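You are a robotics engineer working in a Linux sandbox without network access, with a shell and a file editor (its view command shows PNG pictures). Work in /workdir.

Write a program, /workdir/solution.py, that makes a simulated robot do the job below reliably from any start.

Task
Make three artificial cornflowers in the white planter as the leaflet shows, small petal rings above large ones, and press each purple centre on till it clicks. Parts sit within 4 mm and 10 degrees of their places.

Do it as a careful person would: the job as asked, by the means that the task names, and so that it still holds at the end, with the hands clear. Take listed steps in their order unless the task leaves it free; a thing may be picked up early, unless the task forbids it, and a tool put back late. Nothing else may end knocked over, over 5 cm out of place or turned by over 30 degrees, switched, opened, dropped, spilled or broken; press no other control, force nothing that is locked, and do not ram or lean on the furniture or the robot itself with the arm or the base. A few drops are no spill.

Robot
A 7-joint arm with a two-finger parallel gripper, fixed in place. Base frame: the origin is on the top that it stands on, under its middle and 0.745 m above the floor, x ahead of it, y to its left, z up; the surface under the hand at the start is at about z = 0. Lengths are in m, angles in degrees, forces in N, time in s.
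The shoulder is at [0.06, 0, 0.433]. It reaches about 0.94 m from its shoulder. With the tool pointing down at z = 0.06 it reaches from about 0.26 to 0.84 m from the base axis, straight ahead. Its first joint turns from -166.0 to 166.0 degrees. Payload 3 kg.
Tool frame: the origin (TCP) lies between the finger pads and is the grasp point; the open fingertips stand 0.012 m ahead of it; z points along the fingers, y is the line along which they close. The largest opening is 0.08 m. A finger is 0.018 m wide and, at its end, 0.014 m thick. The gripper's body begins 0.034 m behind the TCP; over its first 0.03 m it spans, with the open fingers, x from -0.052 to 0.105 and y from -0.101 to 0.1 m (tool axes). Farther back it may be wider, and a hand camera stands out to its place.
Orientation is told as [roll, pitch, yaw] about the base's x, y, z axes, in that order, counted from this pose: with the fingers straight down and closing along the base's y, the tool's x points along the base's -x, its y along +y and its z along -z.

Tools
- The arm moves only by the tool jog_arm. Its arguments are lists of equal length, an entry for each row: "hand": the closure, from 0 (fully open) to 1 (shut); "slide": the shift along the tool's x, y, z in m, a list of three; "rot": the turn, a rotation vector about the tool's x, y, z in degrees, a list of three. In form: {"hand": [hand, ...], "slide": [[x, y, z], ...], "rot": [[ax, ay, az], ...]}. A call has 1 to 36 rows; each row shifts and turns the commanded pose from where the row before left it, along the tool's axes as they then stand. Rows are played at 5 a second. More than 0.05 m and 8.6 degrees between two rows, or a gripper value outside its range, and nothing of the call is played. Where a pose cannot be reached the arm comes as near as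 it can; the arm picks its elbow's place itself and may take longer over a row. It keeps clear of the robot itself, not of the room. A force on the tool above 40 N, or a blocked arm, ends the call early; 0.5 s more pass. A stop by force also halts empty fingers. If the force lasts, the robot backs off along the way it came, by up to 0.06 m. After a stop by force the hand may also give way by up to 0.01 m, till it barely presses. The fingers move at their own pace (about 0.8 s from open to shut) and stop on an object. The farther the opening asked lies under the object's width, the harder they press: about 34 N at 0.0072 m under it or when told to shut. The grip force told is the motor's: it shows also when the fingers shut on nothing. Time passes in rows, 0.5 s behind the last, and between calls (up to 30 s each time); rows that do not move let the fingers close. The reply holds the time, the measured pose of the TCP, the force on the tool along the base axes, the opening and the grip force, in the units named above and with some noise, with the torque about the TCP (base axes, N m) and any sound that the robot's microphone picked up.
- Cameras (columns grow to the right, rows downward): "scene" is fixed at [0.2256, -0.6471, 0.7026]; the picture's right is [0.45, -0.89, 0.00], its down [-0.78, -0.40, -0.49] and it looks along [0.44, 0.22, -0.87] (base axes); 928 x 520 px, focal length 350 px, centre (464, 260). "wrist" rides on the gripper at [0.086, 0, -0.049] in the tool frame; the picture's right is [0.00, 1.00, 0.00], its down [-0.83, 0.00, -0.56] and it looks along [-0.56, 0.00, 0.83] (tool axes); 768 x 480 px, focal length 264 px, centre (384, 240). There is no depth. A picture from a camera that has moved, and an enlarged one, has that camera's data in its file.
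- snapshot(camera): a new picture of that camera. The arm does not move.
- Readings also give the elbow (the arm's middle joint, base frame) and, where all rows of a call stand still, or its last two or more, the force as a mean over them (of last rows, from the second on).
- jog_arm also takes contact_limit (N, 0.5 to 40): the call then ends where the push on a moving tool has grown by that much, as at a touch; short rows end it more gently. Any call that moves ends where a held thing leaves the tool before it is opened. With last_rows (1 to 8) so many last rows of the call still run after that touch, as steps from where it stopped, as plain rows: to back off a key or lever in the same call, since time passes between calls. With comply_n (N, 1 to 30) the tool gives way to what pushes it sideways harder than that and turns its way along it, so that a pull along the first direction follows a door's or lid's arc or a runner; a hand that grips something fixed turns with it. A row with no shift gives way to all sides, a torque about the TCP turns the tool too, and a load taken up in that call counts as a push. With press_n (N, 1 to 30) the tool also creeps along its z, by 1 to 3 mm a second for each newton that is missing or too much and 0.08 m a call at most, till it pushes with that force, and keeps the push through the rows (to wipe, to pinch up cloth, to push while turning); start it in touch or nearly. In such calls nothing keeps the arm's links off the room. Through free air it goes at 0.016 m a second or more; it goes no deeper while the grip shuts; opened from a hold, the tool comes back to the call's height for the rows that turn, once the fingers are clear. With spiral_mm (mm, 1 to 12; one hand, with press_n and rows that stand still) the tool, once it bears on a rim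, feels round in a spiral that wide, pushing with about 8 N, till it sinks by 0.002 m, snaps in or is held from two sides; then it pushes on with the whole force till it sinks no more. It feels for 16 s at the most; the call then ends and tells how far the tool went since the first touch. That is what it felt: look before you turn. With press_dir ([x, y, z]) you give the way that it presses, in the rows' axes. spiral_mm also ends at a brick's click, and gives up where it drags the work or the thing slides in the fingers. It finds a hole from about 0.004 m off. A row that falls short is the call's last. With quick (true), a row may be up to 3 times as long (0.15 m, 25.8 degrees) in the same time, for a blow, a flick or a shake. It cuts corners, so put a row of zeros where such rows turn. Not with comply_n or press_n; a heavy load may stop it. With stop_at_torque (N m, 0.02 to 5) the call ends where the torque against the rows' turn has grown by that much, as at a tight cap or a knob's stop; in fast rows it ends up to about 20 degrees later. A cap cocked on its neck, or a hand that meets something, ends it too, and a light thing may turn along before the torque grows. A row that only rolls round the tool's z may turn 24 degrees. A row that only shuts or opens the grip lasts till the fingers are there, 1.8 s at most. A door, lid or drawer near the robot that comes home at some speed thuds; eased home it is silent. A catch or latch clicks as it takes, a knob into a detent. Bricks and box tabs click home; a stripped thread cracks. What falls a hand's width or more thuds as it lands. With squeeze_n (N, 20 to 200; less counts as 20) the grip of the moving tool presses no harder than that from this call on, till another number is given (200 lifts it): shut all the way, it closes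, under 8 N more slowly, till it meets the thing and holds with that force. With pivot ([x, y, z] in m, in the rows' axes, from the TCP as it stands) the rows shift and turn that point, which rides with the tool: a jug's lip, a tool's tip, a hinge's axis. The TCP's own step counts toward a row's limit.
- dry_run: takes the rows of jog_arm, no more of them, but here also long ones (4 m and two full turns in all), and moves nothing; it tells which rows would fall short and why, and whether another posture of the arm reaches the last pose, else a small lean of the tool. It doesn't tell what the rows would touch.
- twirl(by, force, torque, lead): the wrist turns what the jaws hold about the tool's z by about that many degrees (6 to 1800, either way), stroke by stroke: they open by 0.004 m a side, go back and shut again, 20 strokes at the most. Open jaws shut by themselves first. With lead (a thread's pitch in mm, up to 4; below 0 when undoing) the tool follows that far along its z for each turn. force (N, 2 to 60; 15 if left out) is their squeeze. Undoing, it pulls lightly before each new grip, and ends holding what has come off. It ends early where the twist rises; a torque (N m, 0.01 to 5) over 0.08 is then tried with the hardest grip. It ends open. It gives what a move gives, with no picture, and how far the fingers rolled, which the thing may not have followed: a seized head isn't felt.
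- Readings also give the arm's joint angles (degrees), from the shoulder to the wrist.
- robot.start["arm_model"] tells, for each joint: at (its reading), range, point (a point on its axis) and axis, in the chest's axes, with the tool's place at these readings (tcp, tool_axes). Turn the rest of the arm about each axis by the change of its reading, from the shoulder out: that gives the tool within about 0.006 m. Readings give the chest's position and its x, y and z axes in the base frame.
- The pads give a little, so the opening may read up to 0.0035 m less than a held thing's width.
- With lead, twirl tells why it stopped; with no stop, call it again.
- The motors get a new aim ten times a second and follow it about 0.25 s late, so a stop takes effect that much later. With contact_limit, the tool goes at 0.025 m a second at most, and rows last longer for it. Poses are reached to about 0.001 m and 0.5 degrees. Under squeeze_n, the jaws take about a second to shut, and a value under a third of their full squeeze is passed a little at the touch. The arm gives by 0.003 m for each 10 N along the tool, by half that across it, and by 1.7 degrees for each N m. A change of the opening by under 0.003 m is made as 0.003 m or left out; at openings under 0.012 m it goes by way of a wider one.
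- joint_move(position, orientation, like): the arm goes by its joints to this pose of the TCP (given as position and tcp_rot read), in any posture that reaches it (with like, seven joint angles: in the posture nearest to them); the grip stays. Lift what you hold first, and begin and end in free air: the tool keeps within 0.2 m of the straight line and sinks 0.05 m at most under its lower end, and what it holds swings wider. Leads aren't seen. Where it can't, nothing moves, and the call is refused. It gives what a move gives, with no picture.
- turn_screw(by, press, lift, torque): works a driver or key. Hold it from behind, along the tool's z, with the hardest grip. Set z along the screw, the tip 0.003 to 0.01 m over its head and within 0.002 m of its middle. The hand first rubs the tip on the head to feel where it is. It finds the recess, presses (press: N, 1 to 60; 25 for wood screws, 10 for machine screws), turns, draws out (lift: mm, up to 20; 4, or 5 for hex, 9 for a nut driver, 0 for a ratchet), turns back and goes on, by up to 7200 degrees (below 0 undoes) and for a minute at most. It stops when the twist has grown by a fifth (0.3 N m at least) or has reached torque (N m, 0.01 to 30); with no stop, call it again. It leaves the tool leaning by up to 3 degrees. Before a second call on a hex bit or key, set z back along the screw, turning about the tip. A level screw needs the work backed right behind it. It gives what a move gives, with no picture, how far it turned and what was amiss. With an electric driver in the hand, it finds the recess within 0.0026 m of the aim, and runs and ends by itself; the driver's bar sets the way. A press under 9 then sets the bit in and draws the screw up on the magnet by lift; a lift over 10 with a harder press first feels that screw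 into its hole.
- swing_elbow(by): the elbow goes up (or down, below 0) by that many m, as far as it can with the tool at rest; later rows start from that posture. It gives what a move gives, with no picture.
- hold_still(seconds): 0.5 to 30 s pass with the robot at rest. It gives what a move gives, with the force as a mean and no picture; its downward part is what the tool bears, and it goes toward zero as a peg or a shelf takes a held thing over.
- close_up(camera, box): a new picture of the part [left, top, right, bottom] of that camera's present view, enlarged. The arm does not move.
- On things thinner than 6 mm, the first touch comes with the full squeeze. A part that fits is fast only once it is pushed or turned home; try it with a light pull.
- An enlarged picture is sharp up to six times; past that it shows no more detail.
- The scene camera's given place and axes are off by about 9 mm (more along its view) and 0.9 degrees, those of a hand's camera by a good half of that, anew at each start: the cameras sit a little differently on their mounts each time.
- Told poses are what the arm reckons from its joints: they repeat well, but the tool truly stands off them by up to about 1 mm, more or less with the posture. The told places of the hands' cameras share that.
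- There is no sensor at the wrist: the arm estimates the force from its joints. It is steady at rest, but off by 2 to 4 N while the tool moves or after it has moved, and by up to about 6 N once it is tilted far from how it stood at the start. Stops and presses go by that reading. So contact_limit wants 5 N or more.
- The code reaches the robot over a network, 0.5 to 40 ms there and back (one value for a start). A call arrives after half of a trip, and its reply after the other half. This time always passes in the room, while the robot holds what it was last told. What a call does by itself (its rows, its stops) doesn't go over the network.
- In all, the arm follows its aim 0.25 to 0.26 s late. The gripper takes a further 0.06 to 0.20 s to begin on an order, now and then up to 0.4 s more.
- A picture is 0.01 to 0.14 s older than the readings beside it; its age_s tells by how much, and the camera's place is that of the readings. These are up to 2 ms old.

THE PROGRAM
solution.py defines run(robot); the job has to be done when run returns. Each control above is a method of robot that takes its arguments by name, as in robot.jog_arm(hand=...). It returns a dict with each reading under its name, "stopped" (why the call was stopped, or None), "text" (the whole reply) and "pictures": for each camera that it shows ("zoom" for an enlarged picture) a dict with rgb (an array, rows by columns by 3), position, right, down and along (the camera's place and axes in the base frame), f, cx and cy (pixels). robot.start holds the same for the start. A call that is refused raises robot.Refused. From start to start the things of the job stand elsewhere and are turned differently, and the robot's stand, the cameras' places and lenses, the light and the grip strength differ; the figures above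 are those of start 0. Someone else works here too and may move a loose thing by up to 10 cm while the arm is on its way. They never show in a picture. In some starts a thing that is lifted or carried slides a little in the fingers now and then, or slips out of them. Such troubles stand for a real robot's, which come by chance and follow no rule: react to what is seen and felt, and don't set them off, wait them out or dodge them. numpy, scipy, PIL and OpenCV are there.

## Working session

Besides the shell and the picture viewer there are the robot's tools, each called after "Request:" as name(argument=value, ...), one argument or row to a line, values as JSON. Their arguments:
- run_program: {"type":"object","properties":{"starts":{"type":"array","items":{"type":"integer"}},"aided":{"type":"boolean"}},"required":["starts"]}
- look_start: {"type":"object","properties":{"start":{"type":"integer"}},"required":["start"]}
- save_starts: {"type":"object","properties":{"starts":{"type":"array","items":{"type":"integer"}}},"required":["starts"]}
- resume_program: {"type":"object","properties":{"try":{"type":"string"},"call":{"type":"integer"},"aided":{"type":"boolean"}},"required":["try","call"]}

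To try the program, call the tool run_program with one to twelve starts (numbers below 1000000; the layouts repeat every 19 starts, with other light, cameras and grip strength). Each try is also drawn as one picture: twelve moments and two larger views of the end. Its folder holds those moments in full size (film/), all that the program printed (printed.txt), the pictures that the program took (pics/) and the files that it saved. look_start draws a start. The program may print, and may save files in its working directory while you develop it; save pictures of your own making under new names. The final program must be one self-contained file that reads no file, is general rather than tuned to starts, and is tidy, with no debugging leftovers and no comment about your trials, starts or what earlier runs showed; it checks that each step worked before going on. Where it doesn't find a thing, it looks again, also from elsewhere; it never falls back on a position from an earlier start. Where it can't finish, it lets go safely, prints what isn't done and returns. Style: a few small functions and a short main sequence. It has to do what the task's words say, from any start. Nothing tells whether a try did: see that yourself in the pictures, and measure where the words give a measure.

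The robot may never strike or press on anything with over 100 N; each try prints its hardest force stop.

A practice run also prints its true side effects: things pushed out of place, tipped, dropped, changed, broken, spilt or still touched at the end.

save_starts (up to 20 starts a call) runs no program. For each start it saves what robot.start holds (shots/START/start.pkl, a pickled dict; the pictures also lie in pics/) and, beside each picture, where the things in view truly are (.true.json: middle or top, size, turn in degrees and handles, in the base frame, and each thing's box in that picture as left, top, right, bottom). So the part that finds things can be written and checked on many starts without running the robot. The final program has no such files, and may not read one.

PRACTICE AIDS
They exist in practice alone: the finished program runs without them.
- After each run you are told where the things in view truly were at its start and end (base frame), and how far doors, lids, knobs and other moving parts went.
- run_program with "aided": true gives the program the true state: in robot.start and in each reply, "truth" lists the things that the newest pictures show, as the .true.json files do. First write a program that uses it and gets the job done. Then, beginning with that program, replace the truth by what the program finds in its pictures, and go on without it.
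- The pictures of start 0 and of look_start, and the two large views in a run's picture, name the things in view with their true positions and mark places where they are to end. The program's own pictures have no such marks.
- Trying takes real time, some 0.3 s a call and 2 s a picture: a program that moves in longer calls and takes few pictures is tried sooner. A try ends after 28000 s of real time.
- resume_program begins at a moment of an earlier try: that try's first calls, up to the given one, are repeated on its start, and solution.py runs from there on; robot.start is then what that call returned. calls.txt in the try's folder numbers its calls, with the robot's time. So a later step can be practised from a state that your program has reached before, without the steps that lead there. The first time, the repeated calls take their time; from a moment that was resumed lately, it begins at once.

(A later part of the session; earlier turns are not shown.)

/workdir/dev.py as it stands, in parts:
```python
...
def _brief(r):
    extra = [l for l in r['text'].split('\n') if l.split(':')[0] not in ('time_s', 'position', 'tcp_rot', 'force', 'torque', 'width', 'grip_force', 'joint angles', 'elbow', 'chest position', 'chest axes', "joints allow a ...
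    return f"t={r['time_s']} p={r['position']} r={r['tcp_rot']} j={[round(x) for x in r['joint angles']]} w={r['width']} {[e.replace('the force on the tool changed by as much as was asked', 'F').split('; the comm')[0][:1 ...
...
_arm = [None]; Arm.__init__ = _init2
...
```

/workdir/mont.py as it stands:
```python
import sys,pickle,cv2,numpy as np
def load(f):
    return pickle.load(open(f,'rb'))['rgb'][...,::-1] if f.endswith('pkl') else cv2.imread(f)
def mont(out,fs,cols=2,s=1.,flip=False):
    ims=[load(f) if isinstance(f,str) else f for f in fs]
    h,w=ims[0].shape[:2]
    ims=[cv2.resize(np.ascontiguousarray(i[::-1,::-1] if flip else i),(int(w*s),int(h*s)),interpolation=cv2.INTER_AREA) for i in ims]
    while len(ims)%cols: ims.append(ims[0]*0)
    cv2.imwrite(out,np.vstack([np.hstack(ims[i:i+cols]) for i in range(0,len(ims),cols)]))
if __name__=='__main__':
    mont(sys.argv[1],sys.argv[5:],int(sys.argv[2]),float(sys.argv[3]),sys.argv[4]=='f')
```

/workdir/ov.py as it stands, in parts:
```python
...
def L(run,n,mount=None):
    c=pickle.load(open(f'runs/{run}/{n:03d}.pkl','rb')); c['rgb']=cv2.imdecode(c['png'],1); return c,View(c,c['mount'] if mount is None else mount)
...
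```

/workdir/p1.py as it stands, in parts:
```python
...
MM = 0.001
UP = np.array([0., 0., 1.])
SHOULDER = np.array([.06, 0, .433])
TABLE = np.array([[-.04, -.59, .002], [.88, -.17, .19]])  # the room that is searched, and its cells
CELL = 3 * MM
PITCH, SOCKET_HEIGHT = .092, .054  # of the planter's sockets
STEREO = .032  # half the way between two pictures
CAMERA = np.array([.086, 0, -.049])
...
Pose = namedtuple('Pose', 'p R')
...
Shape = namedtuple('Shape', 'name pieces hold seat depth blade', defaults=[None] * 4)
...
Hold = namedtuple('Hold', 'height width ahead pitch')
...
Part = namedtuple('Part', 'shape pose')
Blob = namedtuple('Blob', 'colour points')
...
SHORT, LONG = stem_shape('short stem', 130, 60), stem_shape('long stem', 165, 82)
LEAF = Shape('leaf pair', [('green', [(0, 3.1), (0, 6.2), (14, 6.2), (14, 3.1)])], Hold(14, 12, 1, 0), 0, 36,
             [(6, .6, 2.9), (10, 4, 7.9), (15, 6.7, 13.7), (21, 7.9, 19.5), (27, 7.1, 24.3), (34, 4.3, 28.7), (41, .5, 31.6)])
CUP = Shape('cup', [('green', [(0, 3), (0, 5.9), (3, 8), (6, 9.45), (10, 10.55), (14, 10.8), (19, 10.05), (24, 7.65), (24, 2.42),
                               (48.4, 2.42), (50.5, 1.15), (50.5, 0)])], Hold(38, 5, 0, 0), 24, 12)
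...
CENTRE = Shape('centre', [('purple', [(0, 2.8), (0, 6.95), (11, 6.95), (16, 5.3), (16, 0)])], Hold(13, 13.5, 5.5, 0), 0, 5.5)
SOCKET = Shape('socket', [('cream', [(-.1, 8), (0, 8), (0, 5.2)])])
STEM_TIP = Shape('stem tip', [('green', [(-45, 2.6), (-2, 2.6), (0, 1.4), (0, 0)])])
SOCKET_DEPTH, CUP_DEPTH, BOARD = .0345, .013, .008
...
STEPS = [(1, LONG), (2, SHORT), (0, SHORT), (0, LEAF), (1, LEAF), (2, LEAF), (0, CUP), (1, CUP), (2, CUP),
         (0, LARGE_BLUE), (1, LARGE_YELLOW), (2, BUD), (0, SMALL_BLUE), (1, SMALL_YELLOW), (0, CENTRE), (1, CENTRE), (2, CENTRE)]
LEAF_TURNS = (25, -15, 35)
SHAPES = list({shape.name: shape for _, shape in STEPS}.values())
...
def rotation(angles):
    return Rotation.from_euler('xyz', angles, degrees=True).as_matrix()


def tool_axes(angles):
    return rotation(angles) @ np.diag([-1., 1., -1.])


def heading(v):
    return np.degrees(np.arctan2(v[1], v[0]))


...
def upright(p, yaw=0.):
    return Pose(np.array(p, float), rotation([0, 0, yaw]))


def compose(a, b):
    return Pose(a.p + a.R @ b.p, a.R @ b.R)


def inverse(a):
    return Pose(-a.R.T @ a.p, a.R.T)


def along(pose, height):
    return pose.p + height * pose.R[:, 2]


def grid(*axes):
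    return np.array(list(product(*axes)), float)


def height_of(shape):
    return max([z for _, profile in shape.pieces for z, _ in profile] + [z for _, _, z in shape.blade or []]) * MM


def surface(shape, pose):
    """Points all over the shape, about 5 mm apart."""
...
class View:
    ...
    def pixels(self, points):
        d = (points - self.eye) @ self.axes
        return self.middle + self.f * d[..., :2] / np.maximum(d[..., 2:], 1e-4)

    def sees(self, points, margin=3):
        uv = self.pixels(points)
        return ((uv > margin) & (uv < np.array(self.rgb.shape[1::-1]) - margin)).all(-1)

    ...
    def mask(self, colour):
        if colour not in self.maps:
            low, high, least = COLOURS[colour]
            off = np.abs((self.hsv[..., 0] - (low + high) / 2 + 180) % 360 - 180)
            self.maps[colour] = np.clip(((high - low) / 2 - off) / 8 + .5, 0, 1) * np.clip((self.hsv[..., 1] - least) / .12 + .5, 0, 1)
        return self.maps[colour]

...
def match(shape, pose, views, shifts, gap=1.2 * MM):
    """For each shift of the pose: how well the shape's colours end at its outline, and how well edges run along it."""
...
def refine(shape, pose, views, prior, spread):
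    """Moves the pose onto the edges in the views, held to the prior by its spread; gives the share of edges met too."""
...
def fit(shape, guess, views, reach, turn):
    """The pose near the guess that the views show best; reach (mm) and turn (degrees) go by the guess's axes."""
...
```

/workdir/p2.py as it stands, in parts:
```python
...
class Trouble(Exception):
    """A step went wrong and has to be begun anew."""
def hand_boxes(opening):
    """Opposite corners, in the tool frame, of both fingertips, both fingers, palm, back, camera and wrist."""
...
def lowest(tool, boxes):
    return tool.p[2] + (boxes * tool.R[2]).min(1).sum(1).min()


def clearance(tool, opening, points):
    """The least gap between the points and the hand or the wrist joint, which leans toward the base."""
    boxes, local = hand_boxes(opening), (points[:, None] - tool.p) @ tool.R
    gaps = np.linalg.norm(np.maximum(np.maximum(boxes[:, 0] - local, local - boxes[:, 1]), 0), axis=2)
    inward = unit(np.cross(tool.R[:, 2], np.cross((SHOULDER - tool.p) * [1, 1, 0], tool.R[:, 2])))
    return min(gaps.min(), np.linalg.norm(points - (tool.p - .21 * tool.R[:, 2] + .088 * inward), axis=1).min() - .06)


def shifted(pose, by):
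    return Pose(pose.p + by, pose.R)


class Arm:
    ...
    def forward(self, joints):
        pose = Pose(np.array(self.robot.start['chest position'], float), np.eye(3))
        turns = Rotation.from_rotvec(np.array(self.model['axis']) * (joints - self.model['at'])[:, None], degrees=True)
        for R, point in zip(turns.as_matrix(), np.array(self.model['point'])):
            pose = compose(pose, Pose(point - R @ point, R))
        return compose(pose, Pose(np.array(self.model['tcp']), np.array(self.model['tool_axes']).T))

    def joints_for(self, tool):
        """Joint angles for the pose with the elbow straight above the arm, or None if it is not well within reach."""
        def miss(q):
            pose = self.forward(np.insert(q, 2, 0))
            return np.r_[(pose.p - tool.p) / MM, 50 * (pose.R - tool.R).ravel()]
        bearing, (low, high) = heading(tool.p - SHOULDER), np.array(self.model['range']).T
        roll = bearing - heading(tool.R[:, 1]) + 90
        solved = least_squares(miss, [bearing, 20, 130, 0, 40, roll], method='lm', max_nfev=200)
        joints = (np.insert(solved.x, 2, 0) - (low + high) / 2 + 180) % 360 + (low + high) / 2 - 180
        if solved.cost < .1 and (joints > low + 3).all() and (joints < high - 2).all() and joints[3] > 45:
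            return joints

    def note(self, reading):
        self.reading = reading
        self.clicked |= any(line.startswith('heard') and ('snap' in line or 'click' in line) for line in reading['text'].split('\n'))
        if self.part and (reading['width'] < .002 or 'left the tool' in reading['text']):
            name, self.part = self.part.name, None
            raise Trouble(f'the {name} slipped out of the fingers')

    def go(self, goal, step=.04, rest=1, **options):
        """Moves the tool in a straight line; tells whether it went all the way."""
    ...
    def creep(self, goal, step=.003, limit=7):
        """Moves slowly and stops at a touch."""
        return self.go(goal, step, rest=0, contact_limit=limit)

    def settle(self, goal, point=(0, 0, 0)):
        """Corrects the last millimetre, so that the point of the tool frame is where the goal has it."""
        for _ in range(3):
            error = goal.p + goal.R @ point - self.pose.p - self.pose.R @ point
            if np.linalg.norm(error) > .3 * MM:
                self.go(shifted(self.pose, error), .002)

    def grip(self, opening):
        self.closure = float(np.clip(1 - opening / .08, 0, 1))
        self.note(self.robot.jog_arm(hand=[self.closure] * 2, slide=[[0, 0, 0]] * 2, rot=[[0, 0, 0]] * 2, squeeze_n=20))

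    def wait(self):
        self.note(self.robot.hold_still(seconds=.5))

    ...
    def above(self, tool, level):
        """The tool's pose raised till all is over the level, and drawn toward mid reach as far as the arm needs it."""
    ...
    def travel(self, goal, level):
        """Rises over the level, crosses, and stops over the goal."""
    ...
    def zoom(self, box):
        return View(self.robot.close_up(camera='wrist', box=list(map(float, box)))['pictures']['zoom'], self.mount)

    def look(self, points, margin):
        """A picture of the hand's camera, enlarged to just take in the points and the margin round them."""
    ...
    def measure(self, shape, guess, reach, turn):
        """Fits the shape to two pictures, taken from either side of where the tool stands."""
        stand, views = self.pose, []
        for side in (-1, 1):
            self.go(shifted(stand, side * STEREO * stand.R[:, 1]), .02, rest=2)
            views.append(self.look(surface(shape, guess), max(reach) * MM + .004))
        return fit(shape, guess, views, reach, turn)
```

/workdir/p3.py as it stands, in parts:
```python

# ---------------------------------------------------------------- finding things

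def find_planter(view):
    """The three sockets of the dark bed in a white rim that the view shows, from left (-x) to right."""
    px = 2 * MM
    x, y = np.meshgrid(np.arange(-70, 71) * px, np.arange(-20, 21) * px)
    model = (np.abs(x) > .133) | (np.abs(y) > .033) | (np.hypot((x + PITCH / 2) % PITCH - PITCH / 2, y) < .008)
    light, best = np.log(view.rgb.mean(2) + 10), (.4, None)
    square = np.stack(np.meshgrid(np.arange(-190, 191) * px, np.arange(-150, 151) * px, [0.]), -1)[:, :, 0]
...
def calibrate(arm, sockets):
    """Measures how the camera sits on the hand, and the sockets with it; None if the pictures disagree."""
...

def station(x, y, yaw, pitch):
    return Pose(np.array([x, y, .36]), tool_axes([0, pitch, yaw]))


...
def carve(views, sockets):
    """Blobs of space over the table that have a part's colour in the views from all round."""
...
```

```bash
cd /workdir && cat > t11.py <<'E'
from ov import *
import time,sys
for st in map(int,sys.argv[1:]):
    r=f'012_start{st}'; S=pickle.load(open(f'runs/{r}/S.pk','rb'))
    cv=[L(r,n) for n in range(9,23)]; V=[v for _,v in cv]; B=carve(V,S); print(st)
    T={}
    for c,_ in cv:
        for t in c['truth']: T[(t['name'],tuple(t['centre']))]=t
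    t0=time.time()
    for b in sorted(B,key=lambda b:(b.colour,b.points[:,0].mean())):
        P=b.points; mid=np.median(P,0); t=min(T.values(),key=lambda t:np.linalg.norm(np.array(t['centre'][:2])-mid[:2]))
        u,s,vt=np.linalg.svd(P[:,:2]-P[:,:2].mean(0),full_matrices=False); out=[]
        for sh in SHAPES:
            if sh.pieces[-1][0]!=b.colour: continue
            g=upright([*mid[:2],BOARD],heading(vt[0])); pts=surface(sh,g)
            vs=sorted([v for v in V if v.sees(pts).all()],key=lambda v:np.linalg.norm(v.eye-g.p))[:6]
            if len(vs)<2: continue
            sft=grid(np.arange(-16,17,1.5),np.arange(-16,17,1.5),[0])*MM
            c,e=match(sh,g,vs,sft,2*MM); i=(c+e).argmax()
            out.append(f"{sh.name[:7]} n{len(vs)} c{c[i]:.2f} e{e[i]:.2f} {((g.p+sft[i])[:2]*1e3-np.array(t['centre'][:2])*1e3).round()}")
        print('  ',b.colour,len(P),t['name'][:14],round(heading(vt[0])),t['yaw'],out)
    print(time.time()-t0)
E
python3 t11.py 5 29
```

```text
5
   blue 355 small blue pet 94 -2.0 ['large b n6 c0.43 e0.72 [-0. -0.]', 'small b n6 c0.65 e0.71 [-0. -0.]']
   blue 1964 large blue pet 27 -2.0 ['large b n6 c0.55 e0.61 [-1.  1.]', 'small b n6 c0.40 e0.62 [-1.  1.]']
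   green 469 flower cup 8 -5.0 ['long st n3 c0.10 e0.04 [ 2. -8.]', 'short s n5 c0.10 e0.07 [ 1. -8.]', 'leaf pa n5 c0.27 e0.15 [-4. -2.]', 'cup n5 c0.70 e0.79 [ 1. -0.]']
   green 174 short flower s 97 -5.0 ['short s n2 c0.62 e0.57 [-1.  1.]', 'leaf pa n5 c-0.04 e0.08 [-11.  18.]', 'cup n6 c0.19 e0.20 [-2.  1.]']
   green 825 leaf pair 1 3.0 ['long st n5 c0.11 e-0.08 [ 0. -5.]', 'short s n5 c0.11 e-0.03 [  2. -18.]', 'leaf pa n6 c0.66 e0.53 [ 0. -2.]', 'cup n6 c0.29 e0.20 [-25.  -2.]']
   green 653 leaf pair -3 -2.0 ['long st n6 c0.07 e-0.00 [-27.   5.]', 'short s n6 c0.10 e-0.03 [-20.   6.]', 'leaf pa n6 c0.72 e0.49 [-2.  0.]', 'cup n6 c0.30 e0.21 [-23.   0.]']
   green 414 flower cup 15 -5.0 ['long st n5 c0.09 e0.13 [-7.  1.]', 'short s n5 c0.11 e0.13 [ 0. -8.]', 'leaf pa n5 c0.20 e0.16 [-6. -4.]', 'cup n6 c0.70 e0.70 [-1. -1.]']
   green 76 short flower s 109 -5.0 ['short s n3 c0.59 e0.50 [ 1. -0.]', 'leaf pa n5 c0.01 e0.00 [-5. 15.]', 'cup n5 c0.09 e0.18 [ 1. -0.]']
   green 632 leaf pair -11 -11.0 ['long st n5 c0.11 e0.07 [-13.   8.]', 'short s n6 c0.15 e0.00 [2. 3.]', 'leaf pa n6 c0.80 e0.63 [0. 0.]', 'cup n6 c0.28 e0.20 [-22.   3.]']
   green 374 flower cup 24 -5.0 ['long st n5 c0.06 e0.07 [-1. -6.]', 'short s n5 c0.11 e0.08 [ 2. -8.]', 'leaf pa n6 c0.20 e0.14 [-5. -3.]', 'cup n6 c0.68 e0.77 [-1. -0.]']
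   green 102 long flower st 94 -5.0 ['short s n5 c0.41 e0.21 [-2. -0.]', 'leaf pa n5 c0.02 e-0.03 [-11.  13.]', 'cup n6 c0.12 e0.19 [-1.  1.]']
   green 54 pink bud ring -3 -2.0 ['long st n4 c0.08 e0.04 [-10. -13.]', 'short s n5 c0.02 e0.07 [-10. -12.]', 'leaf pa n6 c0.25 e0.30 [0. 0.]', 'cup n6 c0.18 e0.27 [-6.  2.]']
   green 61 large blue pet 26 -2.0 ['long st n2 c0.09 e0.03 [-4. -2.]', 'short s n3 c0.09 e0.01 [-17.  -1.]', 'leaf pa n5 c0.24 e0.23 [-2. -1.]', 'cup n5 c0.12 e0.13 [2. 2.]']
   green 88 small yellow p 5 -2.0 ['long st n4 c0.01 e0.02 [-17.  -9.]', 'short s n4 c0.05 e0.05 [-17. -12.]', 'leaf pa n5 c0.27 e0.18 [-2.  1.]', 'cup n6 c0.12 e0.12 [-0.  6.]']
   pink 320 pink bud ring -124 -2.0 ['pink bu n6 c0.44 e0.71 [-1. -0.]']
   purple 124 flower centre -22 -2.0 ['centre n6 c0.74 e0.87 [-1. -0.]']
   purple 130 pink bud ring -31 -2.0 ['centre n6 c0.71 e0.80 [ -2. -75.]']
   purple 169 small yellow p -14 -2.0 ['centre n5 c0.74 e0.75 [ -3. -95.]']
   yellow 1321 large yellow p 38 -2.0 ['large y n6 c0.62 e0.64 [ 0. -0.]', 'small y n6 c0.43 e0.64 [ 0. -0.]']
   yellow 32 small yellow p 0 -2.0 ['large y n6 c0.20 e0.21 [-3. -0.]', 'small y n6 c0.35 e0.21 [-3. -0.]']
   yellow 364 small yellow p -96 -2.0 ['large y n6 c0.37 e0.57 [-0.  1.]', 'small y n6 c0.47 e0.57 [-0.  1.]']
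   yellow 1180 large blue pet 50 -2.0 ['large y n5 c0.01 e0.03 [97. 10.]', 'small y n5 c0.00 e0.03 [99. 10.]']
   yellow 310 large blue pet 16 -2.0 ['large y n3 c0.02 e0.08 [104.  71.]', 'small y n4 c0.01 e0.05 [95. 53.]']
   yellow 151 large blue pet 20 -2.0 ['large y n4 c0.04 e0.09 [117.  -7.]', 'small y n4 c0.01 e0.09 [117.  -7.]']
   yellow 65 large blue pet 128 -2.0 ['large y n4 c0.00 e0.23 [126.   2.]', 'small y n5 c0.07 e0.23 [126.   2.]']
   yellow 53 large blue pet 91 -2.0 ['large y n4 c0.04 e0.10 [116.  -7.]', 'small y n4 c0.01 e0.10 [116.  -7.]']
4.374852180480957
29
   blue 61 large yellow p 11 0.0 ['large b n3 c0.00 e0.17 [-70.  78.]', 'small b n3 c0.00 e0.17 [-69.  78.]']
   blue 177 large yellow p -70 0.0 ['large b n6 c0.00 e0.08 [-19.  74.]', 'small b n6 c0.00 e0.10 [-16.  45.]']
   blue 427 small blue pet 100 0.0 ['large b n6 c0.47 e0.71 [-1. -0.]', 'small b n6 c0.73 e0.71 [-1. -0.]']
   blue 2111 large blue pet 27 0.0 ['large b n5 c0.59 e0.58 [-3. -0.]', 'small b n6 c0.36 e0.55 [-3. -0.]']
   green 461 flower cup 9 -1.0 ['long st n4 c0.10 e0.03 [-0. -9.]', 'short s n5 c0.14 e0.06 [-0. -1.]', 'leaf pa n5 c0.21 e0.16 [-6. -1.]', 'cup n5 c0.71 e0.77 [-0. -1.]']
   green 240 short flower s 96 -1.0 ['short s n2 c0.62 e0.56 [-1. -0.]', 'leaf pa n4 c0.07 e0.08 [-4.  4.]', 'cup n6 c0.20 e0.23 [-2. -0.]']
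   green 830 leaf pair 5 7.0 ['long st n5 c0.07 e-0.01 [-13.  14.]', 'short s n6 c0.16 e-0.09 [ 1. -5.]', 'leaf pa n5 c0.74 e0.60 [-1. -2.]', 'cup n6 c0.25 e0.18 [-25.  -4.]']
   green 631 leaf pair 1 2.0 ['long st n5 c0.07 e0.03 [-32.   0.]', 'short s n6 c0.11 e-0.02 [-0.  5.]', 'leaf pa n5 c0.80 e0.65 [-0. -1.]', 'cup n6 c0.28 e0.23 [-26.  -3.]']
   green 388 flower cup 15 -1.0 ['long st n5 c0.09 e0.09 [-6. -7.]', 'short s n5 c0.10 e0.12 [-8.  1.]', 'leaf pa n5 c0.22 e0.18 [-6. -4.]', 'cup n5 c0.69 e0.79 [-0. -1.]']
   green 104 short flower s 95 -1.0 ['short s n2 c0.61 e0.42 [-0. -1.]', 'leaf pa n4 c0.05 e-0.03 [-12.   1.]', 'cup n5 c0.18 e0.23 [-2. -1.]']
   green 576 leaf pair -8 -7.0 ['long st n5 c0.13 e0.04 [-15.   5.]', 'short s n5 c0.11 e0.04 [-11.  -1.]', 'leaf pa n6 c0.80 e0.66 [-0. -1.]', 'cup n6 c0.27 e0.19 [-24.   1.]']
   green 371 flower cup 23 -1.0 ['long st n5 c0.08 e0.07 [-2. -8.]', 'short s n5 c0.09 e0.07 [-2. -8.]', 'leaf pa n6 c0.22 e0.13 [-5. -4.]', 'cup n6 c0.72 e0.78 [-0. -1.]']
   green 57 long flower st 56 -1.0 ['short s n2 c0.34 e0.50 [ 5. 12.]', 'leaf pa n5 c0.00 e0.02 [-4. 11.]', 'cup n6 c0.09 e0.23 [-1.  0.]']
   green 44 large yellow p 43 0.0 ['long st n3 c0.54 e0.23 [-6.  1.]', 'short s n6 c0.32 e0.06 [-6.  1.]', 'leaf pa n6 c0.24 e0.19 [-3. -2.]', 'cup n6 c0.25 e0.02 [0. 1.]']
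   green 53 pink bud ring -9 0.0 ['long st n4 c0.06 e0.03 [-13. -13.]', 'short s n5 c0.01 e0.09 [-17.   5.]', 'leaf pa n6 c0.25 e0.33 [1. 0.]', 'cup n6 c0.12 e0.20 [-8. -3.]']
   green 58 large blue pet 27 0.0 ['long st n2 c0.05 e0.06 [-5. -1.]', 'short s n4 c0.08 e0.01 [-6.  0.]', 'leaf pa n5 c0.27 e0.15 [-2.  0.]', 'cup n5 c0.13 e0.11 [-0.  3.]']
   green 83 small yellow p 3 0.0 ['long st n4 c-0.00 e0.04 [ -6. -17.]', 'short s n4 c0.06 e0.08 [-18.  10.]', 'leaf pa n6 c0.29 e0.10 [-2. -0.]', 'cup n6 c0.13 e0.09 [ 3. -0.]']
   pink 513 pink bud ring 45 0.0 ['pink bu n6 c0.47 e0.60 [-2.  0.]']
   purple 143 flower centre -15 0.0 ['centre n6 c0.87 e0.84 [-0. -0.]']
   purple 156 flower centre -27 0.0 ['centre n6 c0.82 e0.81 [74. -0.]']
   purple 200 small yellow p -15 0.0 ['centre n6 c0.86 e0.69 [ -2. -95.]']
   yellow 1240 large yellow p 43 0.0 ['large y n6 c0.62 e0.59 [-2. -1.]', 'small y n6 c0.41 e0.58 [-2. -1.]']
   yellow 303 small yellow p 91 0.0 ['large y n6 c0.41 e0.45 [-2. -0.]', 'small y n6 c0.52 e0.46 [-2. -0.]']
   yellow 46 large blue pet 8 0.0 ['large y n5 c0.00 e0.06 [56.  8.]', 'small y n5 c0.00 e0.06 [56.  8.]']
4.479951858520508
```

```bash
cd /workdir && python3 - <<'E'
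s=open('p3.py').read()
a=s.index("def station(")
s=s[:a]+'''def locate_planter(arm, bench):
    """Looks for the planter from one station after the other; the first time, it measures the camera on it too."""
    for stand in STATIONS:
        arm.travel(stand, max(bench.level(), SURVEY_LEVEL))
        arm.wait()
        sockets = find_planter(arm.zoom([4, 2, 764, 477]))
        if sockets is not None and bench.sockets is None:
            sockets = calibrate(arm, sockets)
        elif sockets is not None:
            sockets[:, 2], view = bench.sockets[:, 2], arm.look(sockets, .04)
            fits = [fit(SOCKET, upright(socket), [view], [7, 7, .01], [.01] * 3) for socket in sockets]
            sockets = np.array([f.pose.p if f.score > .4 else socket for f, socket in zip(fits, sockets)])
        if sockets is not None:
            bench.sockets = sockets
            return
    raise Trouble('the planter is not to be seen')


def in_planter(points, sockets):
    """Which points lie in the planter or in the room that its flowers take."""
    local = (points - sockets[1]) @ rotation([0, 0, heading(sockets[2] - sockets[0])])
    x, y, z = np.abs(local[..., 0]), np.abs(local[..., 1]), local[..., 2]
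    off = np.hypot(np.minimum(x, np.abs(x - PITCH)), y)
    return (x < .14) & (y < .04) & (z < -.004) | (off < .009) | (off < .05) & (z > .024)


def carve(views, sockets):
    """Blobs of space over the table that have a part's colour in the views from all round, the largest first."""
    cells = np.stack(np.meshgrid(*[np.arange(a, b, CELL) for a, b in TABLE.T], indexing='ij'), -1).astype('f4')
    rows, colours = cells.reshape(len(cells), -1, 3), ('bright green', 'yellow', 'blue', 'pink', 'purple')
    votes, count = np.zeros((*rows.shape[:2], len(colours)), 'f4'), 0
    for view in views:
        uv, ray = view.pixels(rows).astype('f4'), rows - view.eye.astype('f4')
        seen = view.sees(rows) & (np.hypot(ray[..., 0], ray[..., 1]) < -1.6 * ray[..., 2])
        for k, colour in enumerate(colours):
            votes[..., k] += seen * cv2.remap(cv2.dilate(view.mask(colour), np.ones((3, 3))), uv, None, cv2.INTER_LINEAR)
        count = count + seen
    solid = (votes > np.maximum(.72 * count, 2.2)[..., None]).reshape(*cells.shape[:3], -1)
    solid[in_planter(cells, sockets)] = False
    blobs = []
    for k, colour in enumerate(colours):
        labels, _ = ndimage.label(solid[..., k], np.ones((3, 3, 3)))
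        for n, box in enumerate(ndimage.find_objects(labels), 1):
            points = cells[box][labels[box] == n].astype(float)
            if len(points) >= 20 and points[:, 2].min() < .1:
                blobs.append(Blob(colour.split()[-1], points))
    return sorted(blobs, key=lambda blob: -len(blob.points))


def standing_part(blob, views):
    """The part that stands upright on its board where the blob is, or None."""
    middle, found = np.median(blob.points, 0), [(.4, None)]
    yaw = heading(np.linalg.svd(blob.points[:, :2] - middle[:2], full_matrices=False)[2][0])
    guess, shifts = upright([*middle[:2], BOARD], yaw), grid(*[np.arange(-16, 17, 1.6)] * 2, [0]) * MM
    for shape in (s for s in SHAPES if s.pieces[-1][0] == blob.colour):
        points = surface(shape, guess)
        near = sorted((v for v in views if v.sees(points).all()), key=lambda v: np.linalg.norm(v.eye - middle))[:6]
        score = sum(match(shape, guess, near, shifts, 2 * MM)) / 2 if len(near) > 1 else np.zeros(1)
        if score.max() > .25:
            pose = shifted(guess, shifts[score.argmax()])
            pose = refine(shape, pose, near, pose, [.002, .002, .0003, *np.radians(turn_reach(shape)) / 2])[0]
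            score = sum(match(shape, pose, near, np.zeros((1, 3)), 1.6 * MM))[0] / 2
            found.append((score * (1.08 if shape is LONG else 1), Part(shape, pose)))
    return max(found, key=lambda f: f[0])[1]


def turn_reach(shape):
    """How far a standing part may be turned from its guess, in degrees: stems lean in their rail, leaves point."""
    return [4, 4, .5] if shape in (SHORT, LONG) else [1.5, 1.5, 8 if shape.blade else .5]


def survey(arm, bench):
    """Finds the planter and all loose parts anew."""
    locate_planter(arm, bench)
    views = []
    for stand in STATIONS:
        arm.travel(stand, max(bench.level(), SURVEY_LEVEL))
        arm.wait()
        views += [arm.zoom([0, 40, 416, 300]), arm.zoom([352, 40, 768, 300])]
    bench.parts, bench.blobs = [], []
    for blob in carve(views, bench.sockets):
        middle = np.median(blob.points, 0)
        if all(np.linalg.norm(surface(*part) - middle, axis=1).min() > .016 for part in bench.parts):
            part = standing_part(blob, views)
            (bench.parts if part else bench.blobs).append(part or blob)
'''
s=s.replace('''# ---------------------------------------------------------------- finding things
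''','''# ---------------------------------------------------------------- finding things

STATIONS = [Pose(np.array([x, y, .36]), tool_axes([0, pitch, yaw])) for x, y, yaw, pitch in (
    (.42, -.38, 90, 12), (.64, -.37, 90, 12), (.66, -.32, -80, 10), (.46, -.33, -90, 10), (.25, -.36, -80, 10),
    (.28, -.38, 90, 8), (.22, -.44, 100, -12), (.1, -.38, 90, 8), (.04, -.44, 80, -12))]
SURVEY_LEVEL = .29

''')
open('p3.py','w').write(s)
E
cat > p4.py <<'E'


# ---------------------------------------------------------------- planning

class Bench:
    """What is known of the table: the sockets, each flower's parts so far, loose parts, and blobs not made out."""

    def __init__(self):
        self.sockets, self.stacks, self.parts, self.blobs = None, ([], [], []), [], []

    def yaw(self):
        return heading(self.sockets[2] - self.sockets[0])

    def seat(self, k, place, shape):
        """Where the shape belongs as the part with that number in flower k."""
        stack, height = self.stacks[k], 0
        if place == 1:
            height = stack[0].seat * MM
        elif place > 1:
            height = height_of(stack[0]) - CUP_DEPTH + sum(s.seat for s in stack[2:place]) * MM
        return upright(self.sockets[k] + (height - SOCKET_DEPTH) * UP, self.yaw() + LEAF_TURNS[k] * (shape is LEAF))

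    def flower(self, k):
        return [Part(shape, self.seat(k, place, shape)) for place, shape in enumerate(self.stacks[k])]

    def post(self, k):
        """What the next part of flower k goes on, as a shape with its origin at the top, where it should be."""
        parts = self.flower(k)
        if not parts:
            return Part(SOCKET, upright(self.sockets[k]))
        carrier, last = parts[0 if len(parts) < 3 else 2], parts[-1]
        top = upright(along(carrier.pose, height_of(carrier.shape)))
        if len(parts) < 3:
            return Part(STEM_TIP, top)
        drop = (top.p[2] - last.pose.p[2]) / MM
        pieces = [(colour, [(z - drop, r) for z, r in profile]) for colour, profile in last.shape.pieces]
        if len(parts) > 3:
            hub, pin = last.shape.seat - drop, [(z - height_of(CUP) / MM, r) for z, r in CUP.pieces[0][1][-3:]]
            pieces[0] = ('green', [(hub - 4, 6.17), (hub, 6.17), (hub, pin[0][1])] + pin)
        return Part(Shape('pin', pieces), top)

    def obstacles(self, skip=None):
        """Points on everything but the loose part or the flower to skip."""
        parts = [p for p in self.parts if p is not skip] + [p for k in range(3) if k is not skip for p in self.flower(k)]
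        rim = grid(np.arange(-.14, .141, .01), [-.04, .04], [.004]), grid([-.14, .14], np.arange(-.03, .031, .01), [.004])
        planter = self.sockets[1] + np.vstack(rim) @ rotation([0, 0, self.yaw()]).T
        return np.vstack([planter, FIXTURES] + [surface(*part) for part in parts])

    def level(self):
        """A height that clears all parts."""
        parts = self.parts + [part for k in range(3) for part in self.flower(k)]
        return max([.1] + [along(pose, height_of(shape))[2] for shape, pose in parts]) + .035


# The room behind the work, where the leaflet leans, and the robot's own foot.
FIXTURES = np.vstack([grid(np.arange(.26, .77, .02), np.arange(0, .31, .02)) @ [[1, 0, 0], [0, .5, .866]] + [0, -.2, 0],
                      [(.11 * np.cos(t), .11 * np.sin(t), z) for t, z in grid(np.arange(0, 6.3, .2), np.arange(0, .4, .03))]])


def spun(pose, angle):
    return Pose(pose.p, pose.R @ rotation([0, 0, angle]))


def holding(shape, pitch, ahead):
    """The shape's pose in the tool frame when it is gripped with that pitch."""
    axes = tool_axes([0, pitch, 0])
    return inverse(Pose(shape.hold.height * MM * UP - ahead * axes[:, 2], axes))


def opening_for(shape):
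    return (shape.hold.width + 18) * MM


def backed(tool, by):
    return shifted(tool, -by * tool.R[:, 2])


def best_spin(arm, shape, pose, held, obstacles, sweep):
    """(cost, pose spun about its axis) for which the hand has most room at the poses of its sweep and reaches them."""
    options, near = [(np.inf, None)], obstacles[np.linalg.norm(obstacles - pose.p, axis=1) < .33]
    for spin in range(0, 360, 180 if shape.blade else 15):
        tools = sweep(compose(spun(pose, spin), inverse(held)))
        room = min(clearance(tool, opening_for(shape), near) for tool in tools)
        if room > .002 and lowest(tools[0], hand_boxes(opening_for(shape))) > .001:
            joints = [arm.joints_for(tool) for tool in tools[:2]]
            if all(q is not None for q in joints):
                strain = abs(joints[0][6] + 45) / 300 + abs(joints[0][4]) / 60 + max(70 - joints[0][3], 0) / 20
                options.append((max(.025 - room, 0) / .005 + strain + max(10 - joints[0][5], 0) / 10, spun(pose, spin)))
    return min(options, key=lambda option: option[0])


def plan_mount(arm, bench, k, shape, held):
    seat = bench.seat(k, len(bench.stacks[k]), shape)
    last = Pose(bench.post(k).pose.p - shape.depth * MM * UP, seat.R)
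    return best_spin(arm, shape, last, held, bench.obstacles(k), lambda tool: [tool, shifted(tool, .06 * UP)])


def plan_fetch(arm, bench, k, part):
    """The part's spun pose and its pose in the hand, chosen so that both taking and mounting it go well."""
    def sweep(tool):
        return [tool] + [shifted(backed(tool, HOVER), side * STEREO * tool.R[:, 1]) for side in (-1, 1)]
    shape, obstacles, best = part.shape, bench.obstacles(part), (np.inf, None, None)
    for lean in (0, 8, -8, 16, 24, 32, 40):
        if abs(lean) / 10 < best[0]:
            held = holding(shape, shape.hold.pitch + lean, shape.hold.ahead * MM)
            cost, pose = best_spin(arm, shape, part.pose, held, obstacles, sweep)
            if cost + abs(lean) / 10 < best[0]:
                cost += abs(lean) / 10 + plan_mount(arm, bench, k, shape, held)[0]
                best = min(best, (cost, pose, held), key=lambda option: option[0])
    if best[1] is None:
        raise Trouble(f'there is no room to take the {shape.name}')
    return best[1:]


# ---------------------------------------------------------------- the job

def approach(arm, goal):
    if not arm.creep(goal, .02, 10):
        raise Trouble('the hand met something on its way')


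def fetch(arm, bench, k, shape):
    """Takes a part of that shape from where it stands."""
    parts = [part for part in bench.parts if part.shape is shape]
    if not parts:
        raise Trouble(f'no {shape.name} is to be seen')
    part = max(parts, key=lambda p: p.pose.p[0])
    guess, held = plan_fetch(arm, bench, k, part)
    hover = backed(compose(guess, inverse(held)), HOVER)
    arm.grip(opening_for(shape))
    arm.travel(hover, bench.level())
    approach(arm, hover)
    found = arm.measure(shape, guess, [10, 10, 2], turn_reach(shape))
    if found.score < .4:
        raise Trouble(f'the {shape.name} is not where it was')
    tool = compose(found.pose, inverse(held))
    approach(arm, backed(tool, .045))
    arm.settle(backed(tool, .045))
    if not arm.creep(tool):
        raise Trouble(f'the fingers met something at the {shape.name}')
    arm.settle(tool)
    arm.grip(0)
    if abs(arm.reading['width'] - shape.hold.width * MM) > .0045:
        raise Trouble(f'the {shape.name} is not gripped well')
    bench.parts = [p for p in bench.parts if p is not part]
    arm.part, arm.held = shape, Pose(compose(inverse(arm.pose), found.pose).p * [1, 0, 1], held.R)
    if not arm.creep(shifted(arm.pose, .03 * found.pose.R[:, 2]), .004, 10):
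        raise Trouble(f'the {shape.name} does not come off')


def check_hold(arm):
    """Measures where the part sits in the fingers now, for it may have slid."""
    arm.wait()
    guess, wide = compose(arm.pose, arm.held), arm.part.hold.width > 20
    view = arm.look(surface(arm.part, guess), .018)
    found = fit(arm.part, guess, [view], [4, 2, 9] if wide else [1.4, 1, 21], [2, 8 if wide else 4, .5])
    if found.score > .3:
        arm.held = compose(inverse(arm.pose), found.pose)


def facing(tool, point):
    """The tool's pose shifted on the level till the camera sees the point well, clear of the fingers."""
    eye = tool.p + tool.R @ CAMERA
    x, _, z = tool.R.T @ (point - eye)
    angle = np.clip(np.arctan2(-x, z), np.radians(4), np.radians(40))
    ray = tool.R @ [-np.sin(angle), 0, np.cos(angle)]
    return shifted(tool, point - eye - ray * (point[2] - eye[2]) / ray[2])


def mount(arm, bench, k, nudge):
    """Threads the held part onto its post, or into its socket, stands the flower straight, and lets go."""
    shape, post, last = arm.part, bench.post(k), plan_mount(arm, bench, k, arm.part, arm.held)[1]
    if last is None:
        raise Trouble(f'there is no room to mount the {shape.name}')

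    def tool_at(foot):
        return compose(Pose(foot, last.R), inverse(arm.held))
    arm.travel(facing(arm.above(tool_at(post.pose.p + .035 * UP), bench.level()), post.pose.p), bench.level())
    check_hold(arm)
    found = arm.measure(*post, [12, 12, 3], [.1] * 3 if post.shape is SOCKET else [3, 3, .5])
    if found.score < .4 or np.linalg.norm(found.pose.p - post.pose.p) > .011:
        raise Trouble('the flower is not where it was')
    tip = found.pose.p + nudge * last.R[:, 0]
    arm.go(shifted(tool_at(tip), max(arm.pose.p[2] - tool_at(tip).p[2], 0) * UP), .02)
    approach(arm, tool_at(tip + .012 * UP))
    check_hold(arm)
    arm.creep(tool_at(tip + .003 * UP))
    arm.settle(tool_at(tip + .003 * UP), arm.held.p)
    free = arm.creep(tool_at(tip - shape.depth * MM * UP), .0015, 6)
    check_hold(arm)
    foot = compose(arm.pose, arm.held).p
    if tip[2] - foot[2] < .55 * shape.depth * MM or free and post.shape is SOCKET and tip[2] - foot[2] > .036:
        raise Trouble(f'the {shape.name} did not go on')
    if post.shape is not SOCKET:
        arm.creep(shifted(arm.pose, (post.pose.p - foot) * [1, 1, 0] + .0003 * UP), .0015)
    arm.part = None
    arm.grip(opening_for(shape) - .006)
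    arm.wait()


def seated(arm, bench, k, shape):
    """Looks from above whether the shape sits on flower k as its next part; gives its pose or None."""
    seat = bench.seat(k, len(bench.stacks[k]), shape)
    if not bench.stacks[k]:
        shape, seat = STEM_TIP, upright(along(seat, height_of(shape)))
    level = max(bench.level(), seat.p[2] + height_of(shape) + .03)
    arm.go(arm.above(arm.pose, level), .02, rest=0)
    arm.travel(facing(Pose(np.r_[seat.p[:2], arm.pose.p[2]], arm.pose.R), seat.p), level)
    found = arm.measure(shape, seat, [9, 9, 6], [4, 4, 20 if shape.blade else .5])
    if found.score > .35 and abs(found.pose.p[2] - seat.p[2]) < .0035:
        return found.pose


def press(arm, bench, k, centre):
    """Presses the centre with the shut fingertips, harder each time, till it clicks."""
    top = along(centre, height_of(CENTRE))
    held = Pose(np.array([0, 0, .012]), tool_axes([0, 0, 0]))
    pose = best_spin(arm, CENTRE, upright(top), held, bench.obstacles(k), lambda tool: [tool, shifted(tool, .04 * UP)])[1]
    tool = compose(pose, inverse(held))
    arm.grip(0)
    arm.travel(tool, max(bench.level(), top[2] + .03))
    approach(arm, shifted(tool, .005 * UP))
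    arm.clicked = False
    for limit in (10, 15, 20, 26, 32):
        arm.settle(shifted(tool, .002 * UP))
        arm.creep(shifted(tool, -.014 * UP), .001, limit)
        arm.go(shifted(arm.pose, (tool.p[2] + .002 - arm.pose.p[2]) * UP), .002)
        if arm.clicked:
            return
    raise Trouble('the centre does not click')


def add_part(arm, bench, k, shape):
    """One step of the leaflet, begun anew after a fresh look at the table whenever something goes wrong."""
    for nudge in (0, 0, .002, -.002, .0035, -.0035):
        try:
            if not arm.part:
                fetch(arm, bench, k, shape)
            mount(arm, bench, k, nudge)
            pose = seated(arm, bench, k, shape)
            if pose is None:
                raise Trouble(f'the {shape.name} is not in its place')
            if shape is CENTRE:
                press(arm, bench, k, pose)
            bench.stacks[k].append(shape)
            return
        except Trouble as trouble:
            print(f'Again: {trouble}.')
            if not arm.part:
                arm.grip(max(opening_for(shape), arm.reading['width']))
            arm.creep(shifted(arm.pose, .05 * UP), .005, 12)
            (locate_planter if arm.part else survey)(arm, bench)
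    raise Trouble(f'the {shape.name} could not be put on')


def run(robot):
    arm, bench = Arm(robot), Bench()
    try:
        survey(arm, bench)
        for k, shape in STEPS:
            add_part(arm, bench, k, shape)
    except Trouble as trouble:
        print(f'Not finished: {trouble}.')
    arm.travel(STATIONS[0], SURVEY_LEVEL)
E
sed -i 's/^STEREO = .032 .*/STEREO, HOVER = .032, .065  # half the way between two pictures; how far from a part they are taken/' p1.py
cat > dev2.py <<'E'
import time as _time
def _wrap(name, after=None):
    f = globals()[name]
    def g(*a):
        t = _time.process_time()
        if name == 'add_part': print(f"== {a[2]} {a[3].name} t={_arm[0].reading['time_s']}")
        r = f(*a)
        if after: after(r, a, _time.process_time() - t)
        return r
    globals()[name] = g
_wrap('add_part')
_wrap('survey', lambda r, a, t: print(f'  survey {t:.0f}s', [(p.shape.name, p.pose.p.round(3).tolist()) for p in a[1].parts], [(b.colour, len(b.points), np.median(b.points, 0).round(3).tolist()) for b in a[1].blobs]))
_wrap('locate_planter', lambda r, a, t: print('  planter', a[1].sockets.round(4).tolist(), a[0].mount.round(4)))
_wrap('fetch', lambda r, a, t: print(f'  got {t:.0f}s', _brief(a[0].reading)))
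_wrap('mount', lambda r, a, t: print(f'  put {t:.0f}s', _brief(a[0].reading)))
_run = run
def run(robot):
    try: _run(robot)
    finally:
        _arm[0].zoom([150, 40, 618, 332]); print(' ' * 1500)
E
cat > mk.sh <<'E'
cat p1.py p2.py p3.py p4.py > sol.py; cat sol.py dev.py dev2.py > solution.py; python3 -c "import solution" && wc -l sol.py
E
bash mk.sh
cat > t12.py <<'E'
from ov import *
import time,sys
class R: start=pickle.load(open('shots/0/start.pkl','rb'))
arm=Arm(R); print([arm.joints_for(s) is not None for s in STATIONS])
r='012_start29'; b=Bench(); b.sockets=pickle.load(open(f'runs/{r}/S.pk','rb'))
cv=[L(r,n) for n in range(9,23)]; V=[v for _,v in cv]; t0=time.time()
for blob in carve(V,b.sockets):
    middle = np.median(blob.points, 0)
    if all(np.linalg.norm(surface(*part) - middle, axis=1).min() > .016 for part in b.parts):
        part = standing_part(blob, V); (b.parts if part else b.blobs).append(part or blob)
print(time.time()-t0,[(p.shape.name, p.pose.p.round(3).tolist()) for p in b.parts], [(x.colour, len(x.points), np.median(x.points, 0).round(3).tolist()) for x in b.blobs])
b.parts=[p for p in b.parts if 'stem' not in p.shape.name]+[Part(s,upright([x,-.223,.008])) for s,x in ((SHORT,.066),(SHORT,.141),(LONG,.213))]
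def E(R): return Rotation.from_matrix(R@np.diag([-1.,1,-1])).as_euler('xyz',degrees=True).round()
for k,sh in STEPS:
    part=max([p for p in b.parts if p.shape is sh],key=lambda p:p.pose.p[0]); t0=time.time()
    try:
        g,held=plan_fetch(arm,b,k,part); tool=compose(g,inverse(held)); b.parts=[p for p in b.parts if p is not part]
        c,last=plan_mount(arm,b,k,sh,held); t2=compose(last,inverse(held))
        print(k,sh.name,E(tool.R),arm.joints_for(tool).round(),round(clearance(tool,opening_for(sh),b.obstacles()),3),'|',E(t2.R),arm.joints_for(t2).round(),round(c,1),round(time.time()-t0,1))
    except Trouble as t: print(t); b.parts=[p for p in b.parts if p is not part]
    b.stacks[k].append(sh)
E
python3 t12.py
```

```text
843 sol.py
[True, True, True, True, True, True, True, True, True]
11.816747188568115 [('large blue ring', [0.763, -0.253, 0.008]), ('large yellow ring', [0.654, -0.253, 0.008]), ('leaf pair', [0.082, -0.293, 0.008]), ('leaf pair', [0.194, -0.296, 0.008]), ('leaf pair', [0.137, -0.35, 0.008]), ('pink bud ring', [0.704, -0.36, 0.007]), ('cup', [0.061, -0.413, 0.008]), ('small blue ring', [0.628, -0.341, 0.008]), ('cup', [0.136, -0.415, 0.008]), ('cup', [0.211, -0.416, 0.008]), ('small yellow ring', [0.779, -0.34, 0.008]), ('centre', [0.779, -0.435, 0.008]), ('centre', [0.705, -0.435, 0.008]), ('centre', [0.63, -0.435, 0.008]), ('short stem', [0.14, -0.222, 0.008]), ('short stem', [0.065, -0.224, 0.008]), ('short stem', [0.22, -0.215, 0.008])] [('yellow', 132, [0.869, -0.221, 0.089]), ('yellow', 30, [0.878, -0.236, 0.026]), ('yellow', 29, [0.866, -0.26, 0.098]), ('blue', 24, [0.617, -0.173, 0.047])]
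1 long stem [  0. -35. 120.] [ -56.   13.    0.  154.    3.   48. -179.] 0.04 | [  0. -35. 136.] [ -42.   34.    0.  111.    1.   69. -179.] 0.5 1.1
2 short stem [  0. -35. 120.] [ -68.   18.    0.  158.   -7.   39. -181.] 0.039 | [  0. -35. 136.] [ -41.   51.    0.   86.    2.   78. -178.] 0.5 0.8
0 short stem [  0. -35.  90.] [ -89.   17.    0.  161.    1.   37. -180.] 0.045 | [  0. -35.  31.] [ -52.   22.    0.  146.   80.   35. -159.] 1.7 1.5
0 leaf pair [ 0.  0. -7.] [-65.  40.   0. 156.   1. -16. -59.] 0.01 | [ 0.  0. -4.] [-45.  18.   0. 155.  -0.   7. -41.] 0.3 0.2
1 leaf pair [ 0. 25.  2.] [-76.  39.   0. 140. -74.  25.  -4.] 0.004 | [ -0.  24. -44.] [-42.  28.   0. 121.   1.  55.   1.] 0.2 0.2
2 leaf pair [0. 0. 7.] [-85.  41.   0. 160.   1. -21. -93.] 0.013 | [0. 0. 6.] [-40.  34.   0. 120.  -0.  25. -46.] 0.0 0.3
0 cup [ -0.   1. -39.] [-72.  38.   0. 140. -13.   3. -21.] 0.031 | [0. 0. 1.] [-45.   9.   0. 157.  -0.  15. -46.] 0.0 1.5
1 cup [ -1.   8. -80.] [-80.  36.   0. 139.  -3.  13.   3.] 0.026 | [ -0.   8. -44.] [-42.  15.   0. 135.   0.  38.   2.] 0.2 1.7
2 cup [ -1.   8. -97.] [-90.  36.   0. 141.   1.  12.   6.] 0.158 | [-0.  8. 16.] [-39.  29.   0. 118. -11.  38. -46.] 0.2 1.5
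0 large blue ring [ -0.  -0. 113.] [ -20.   74.    0.   60.    0.   46. -133.] 0.025 | [0. 0. 1.] [-45.   8.   0. 157.  -0.  16. -46.] 0.0 0.9
1 large yellow ring [ 0. -0. 82.] [ -23.   57.    0.   96.    1.   27. -106.] 0.027 | [0. 0. 1.] [-42.  12.   0. 141.  -0.  28. -43.] 0.0 0.6
2 pink bud ring [ 0. -0. 20.] [-29.  70.   0.  66.   0.  44. -50.] 0.026 | [ 0.  0. 16.] [-40.  26.   0. 122.  -0.  32. -56.] 0.7 1.3
0 small blue ring [  0.   8. -34.] [-31.  62.   0.  83.   1.  43.   3.] 0.021 | [  0.   8. 106.] [ -49.    5.    0.  160.  -25.    8. -130.] 0.9 2.2
1 small yellow ring [ -0.  16. 157.] [ -25.   78.    0.   57.    2.   28. -184.] 0.028 | [  0.  16. -44.] [-42.  16.   0. 128.   1.  52.   1.] 0.2 2.3
there is no room to take the centre
1 centre [  0.  -8. -26.] [-34.  77.   0.  57.   2.  39. -10.] 0.028 | [  0.  -8. -44.] [-42.   7.   0. 146.  -1.  18.   3.] 0.2 2.1
2 centre [-0.  8. 16.] [-36.  70.   0.  67.  -8.  48. -47.] 0.022 | [-0.  8. 16.] [-39.  26.   0. 118. -10.  40. -47.] 0.2 1.7
```

```bash
cd /workdir && python3 - <<'E'
s=open('p2.py').read()
a=s.index("    def joints_for"); b=s.index("    def note")
s=s[:a]+'''    def joints_for(self, tool):
        """Joint angles for the pose with the elbow up and the forearm unrolled, or None if it is not well within reach."""
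        def miss(q):
            pose = self.forward(q)
            return np.r_[(pose.p - tool.p) / MM, 100 * (pose.R - tool.R).ravel(), q[2] / 40, q[4] / 120]
        bearing, (low, high) = heading(tool.p - SHOULDER), np.array(self.model['range']).T
        roll = bearing - heading(tool.R[:, 1]) + 90
        solved = least_squares(miss, [bearing, 20, 0, 130, 0, 40, roll], method='lm', max_nfev=300)
        joints = (solved.x - (low + high) / 2 + 180) % 360 + (low + high) / 2 - 180
        if np.abs(solved.fun[:12]).max() < .5 and (joints > low + 3).all() and (joints < high - 2).all() and joints[3] > 45:
            return joints

'''+s[b:]
open('p2.py','w').write(s)
s=open('p1.py').read()
s=s.replace("Hold(14, 12, 1, 0)","Hold(14, 12, 5.5, 0)")
open('p1.py','w').write(s)
s=open('p4.py').read()
s=s.replace("options.append((max(.025 - room, 0) / .005 + strain + max(10 - joints[0][5], 0) / 10, spun(pose, spin)))","options.append((max(.02 - room, 0) / .005 + strain, spun(pose, spin)))")
s=s.replace("abs(lean) / 10","abs(lean) / 5")
s=s.replace("part = max(parts, key=lambda p: p.pose.p[0])","part = min(parts, key=lambda p: np.linalg.norm(p.pose.p - SHOULDER))")
open('p4.py','w').write(s)
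E
sed -i 's/part=max(\[p for p in b.parts if p.shape is sh\],key=lambda p:p.pose.p\[0\])/part=min([p for p in b.parts if p.shape is sh],key=lambda p: np.linalg.norm(p.pose.p - SHOULDER))/' t12.py; bash mk.sh; python3 t12.py | tail -18
```

```text
843 sol.py
12.036126852035522 [('large blue ring', [0.763, -0.253, 0.008]), ('large yellow ring', [0.654, -0.253, 0.008]), ('leaf pair', [0.082, -0.293, 0.008]), ('leaf pair', [0.194, -0.296, 0.008]), ('leaf pair', [0.137, -0.35, 0.008]), ('pink bud ring', [0.704, -0.36, 0.007]), ('cup', [0.061, -0.413, 0.008]), ('small blue ring', [0.628, -0.341, 0.008]), ('cup', [0.136, -0.415, 0.008]), ('cup', [0.211, -0.416, 0.008]), ('small yellow ring', [0.779, -0.34, 0.008]), ('centre', [0.779, -0.435, 0.008]), ('centre', [0.705, -0.435, 0.008]), ('centre', [0.63, -0.435, 0.008]), ('short stem', [0.14, -0.222, 0.008]), ('short stem', [0.065, -0.224, 0.008]), ('short stem', [0.22, -0.215, 0.008])] [('yellow', 132, [0.869, -0.221, 0.089]), ('yellow', 30, [0.878, -0.236, 0.026]), ('yellow', 29, [0.866, -0.26, 0.098]), ('blue', 24, [0.617, -0.173, 0.047])]
1 long stem [  0. -35. 120.] [ -57.   13.    0.  154.    3.   48. -179.] 0.04 | [  0. -35. 136.] [ -43.   34.    0.  111.    1.   69. -179.] 0.5 0.7
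2 short stem [  0. -35.  75.] [ -93.   17.    1.  161.   12.   37. -179.] 0.024 | [  0. -35. 136.] [ -41.   51.    0.   86.    2.   78. -178.] 0.5 0.4
0 short stem [  0. -35. 105.] [ -71.   18.    0.  158.    4.   39. -179.] 0.046 | [ -0. -35.  46.] [ -56.   23.    3.  144.   63.   38. -158.] 1.6 1.1
0 leaf pair [0. 0. 7.] [-85.  40.  -0. 161.   1. -20. -93.] 0.013 | [ 0.  0. -4.] [-45.  17.  -0. 155.  -0.   8. -41.] 0.0 0.2
1 leaf pair [ 0.  0. -7.] [-65.  39.  -0. 157.   1. -15. -59.] 0.01 | [  0.   0. -44.] [-42.  19.  -0. 140.  -0.  21.   2.] 0.2 0.2
2 leaf pair [0. 1. 2.] [-76.  39.  -1. 152.   1. -10. -80.] 0.005 | [0. 0. 6.] [-40.  34.  -0. 120.  -0.  26. -46.] 0.0 0.2
0 cup [ -0.   1. -52.] [-88.  36.  -1. 145.   0.  -1. -38.] 0.029 | [0. 0. 1.] [-45.   9.  -0. 157.  -0.  15. -46.] 0.0 0.8
1 cup [ -0.   1. -35.] [-78.  37.  -1. 144.  -0.   0. -44.] 0.025 | [0. 0. 1.] [-42.  13.  -0. 141.  -0.  27. -43.] 0.0 0.8
2 cup [ -0.   1. -24.] [-69.  38.  -1. 140.  -1.   3. -45.] 0.041 | [ 0.  0. 16.] [-40.  28.  -0. 122.  -0.  30. -56.] 0.0 0.6
0 large blue ring [ 0. -0. 68.] [-20.  74.   0.  60.   0.  46. -88.] 0.02 | [0. 0. 1.] [-45.   8.  -0. 157.  -0.  16. -46.] 0.0 0.5
1 large yellow ring [ 0. -0. 67.] [-23.  57.   0.  96.   0.  27. -90.] 0.021 | [0. 0. 1.] [-42.  12.  -0. 141.  -0.  28. -43.] 0.0 0.6
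2 pink bud ring [ 0. -0. 20.] [-29.  70.   0.  66.   0.  44. -50.] 0.026 | [ 0.  0. 16.] [-40.  26.  -0. 122.  -0.  32. -56.] 0.0 0.8
0 small blue ring [ -0.  -8. 176.] [ -30.   62.   -1.   84.   -4.   42. -203.] 0.021 | [  0.  -8. -44.] [-45.   5.   0. 162.   1.   5.  -2.] 0.2 1.5
1 small yellow ring [ -0.  16. 157.] [ -26.   78.    0.   57.    1.   28. -184.] 0.028 | [  0.  16. -44.] [-42.  16.   0. 128.   1.  52.   1.] 0.2 4.8
0 centre [-0.  8. 16.] [-36.  70.  -1.  67.  -7.  48. -47.] 0.022 | [  0.   8. 136.] [ -45.    3.    0.  162.    1.    7. -182.] 0.5 1.2
1 centre [  0.  -8. -26.] [-34.  77.   0.  57.   2.  39. -10.] 0.036 | [  0.  -8. -44.] [-42.   7.  -0. 146.  -1.  18.   3.] 0.2 3.2
2 centre [  0.  40. 137.] [ -29.   89.   -7.   46.  -27.    6. -139.] 0.033 | [  0.  40. -44.] [-41.  48.   0.  80.   2.  92.   3.] 0.2 9.7
```

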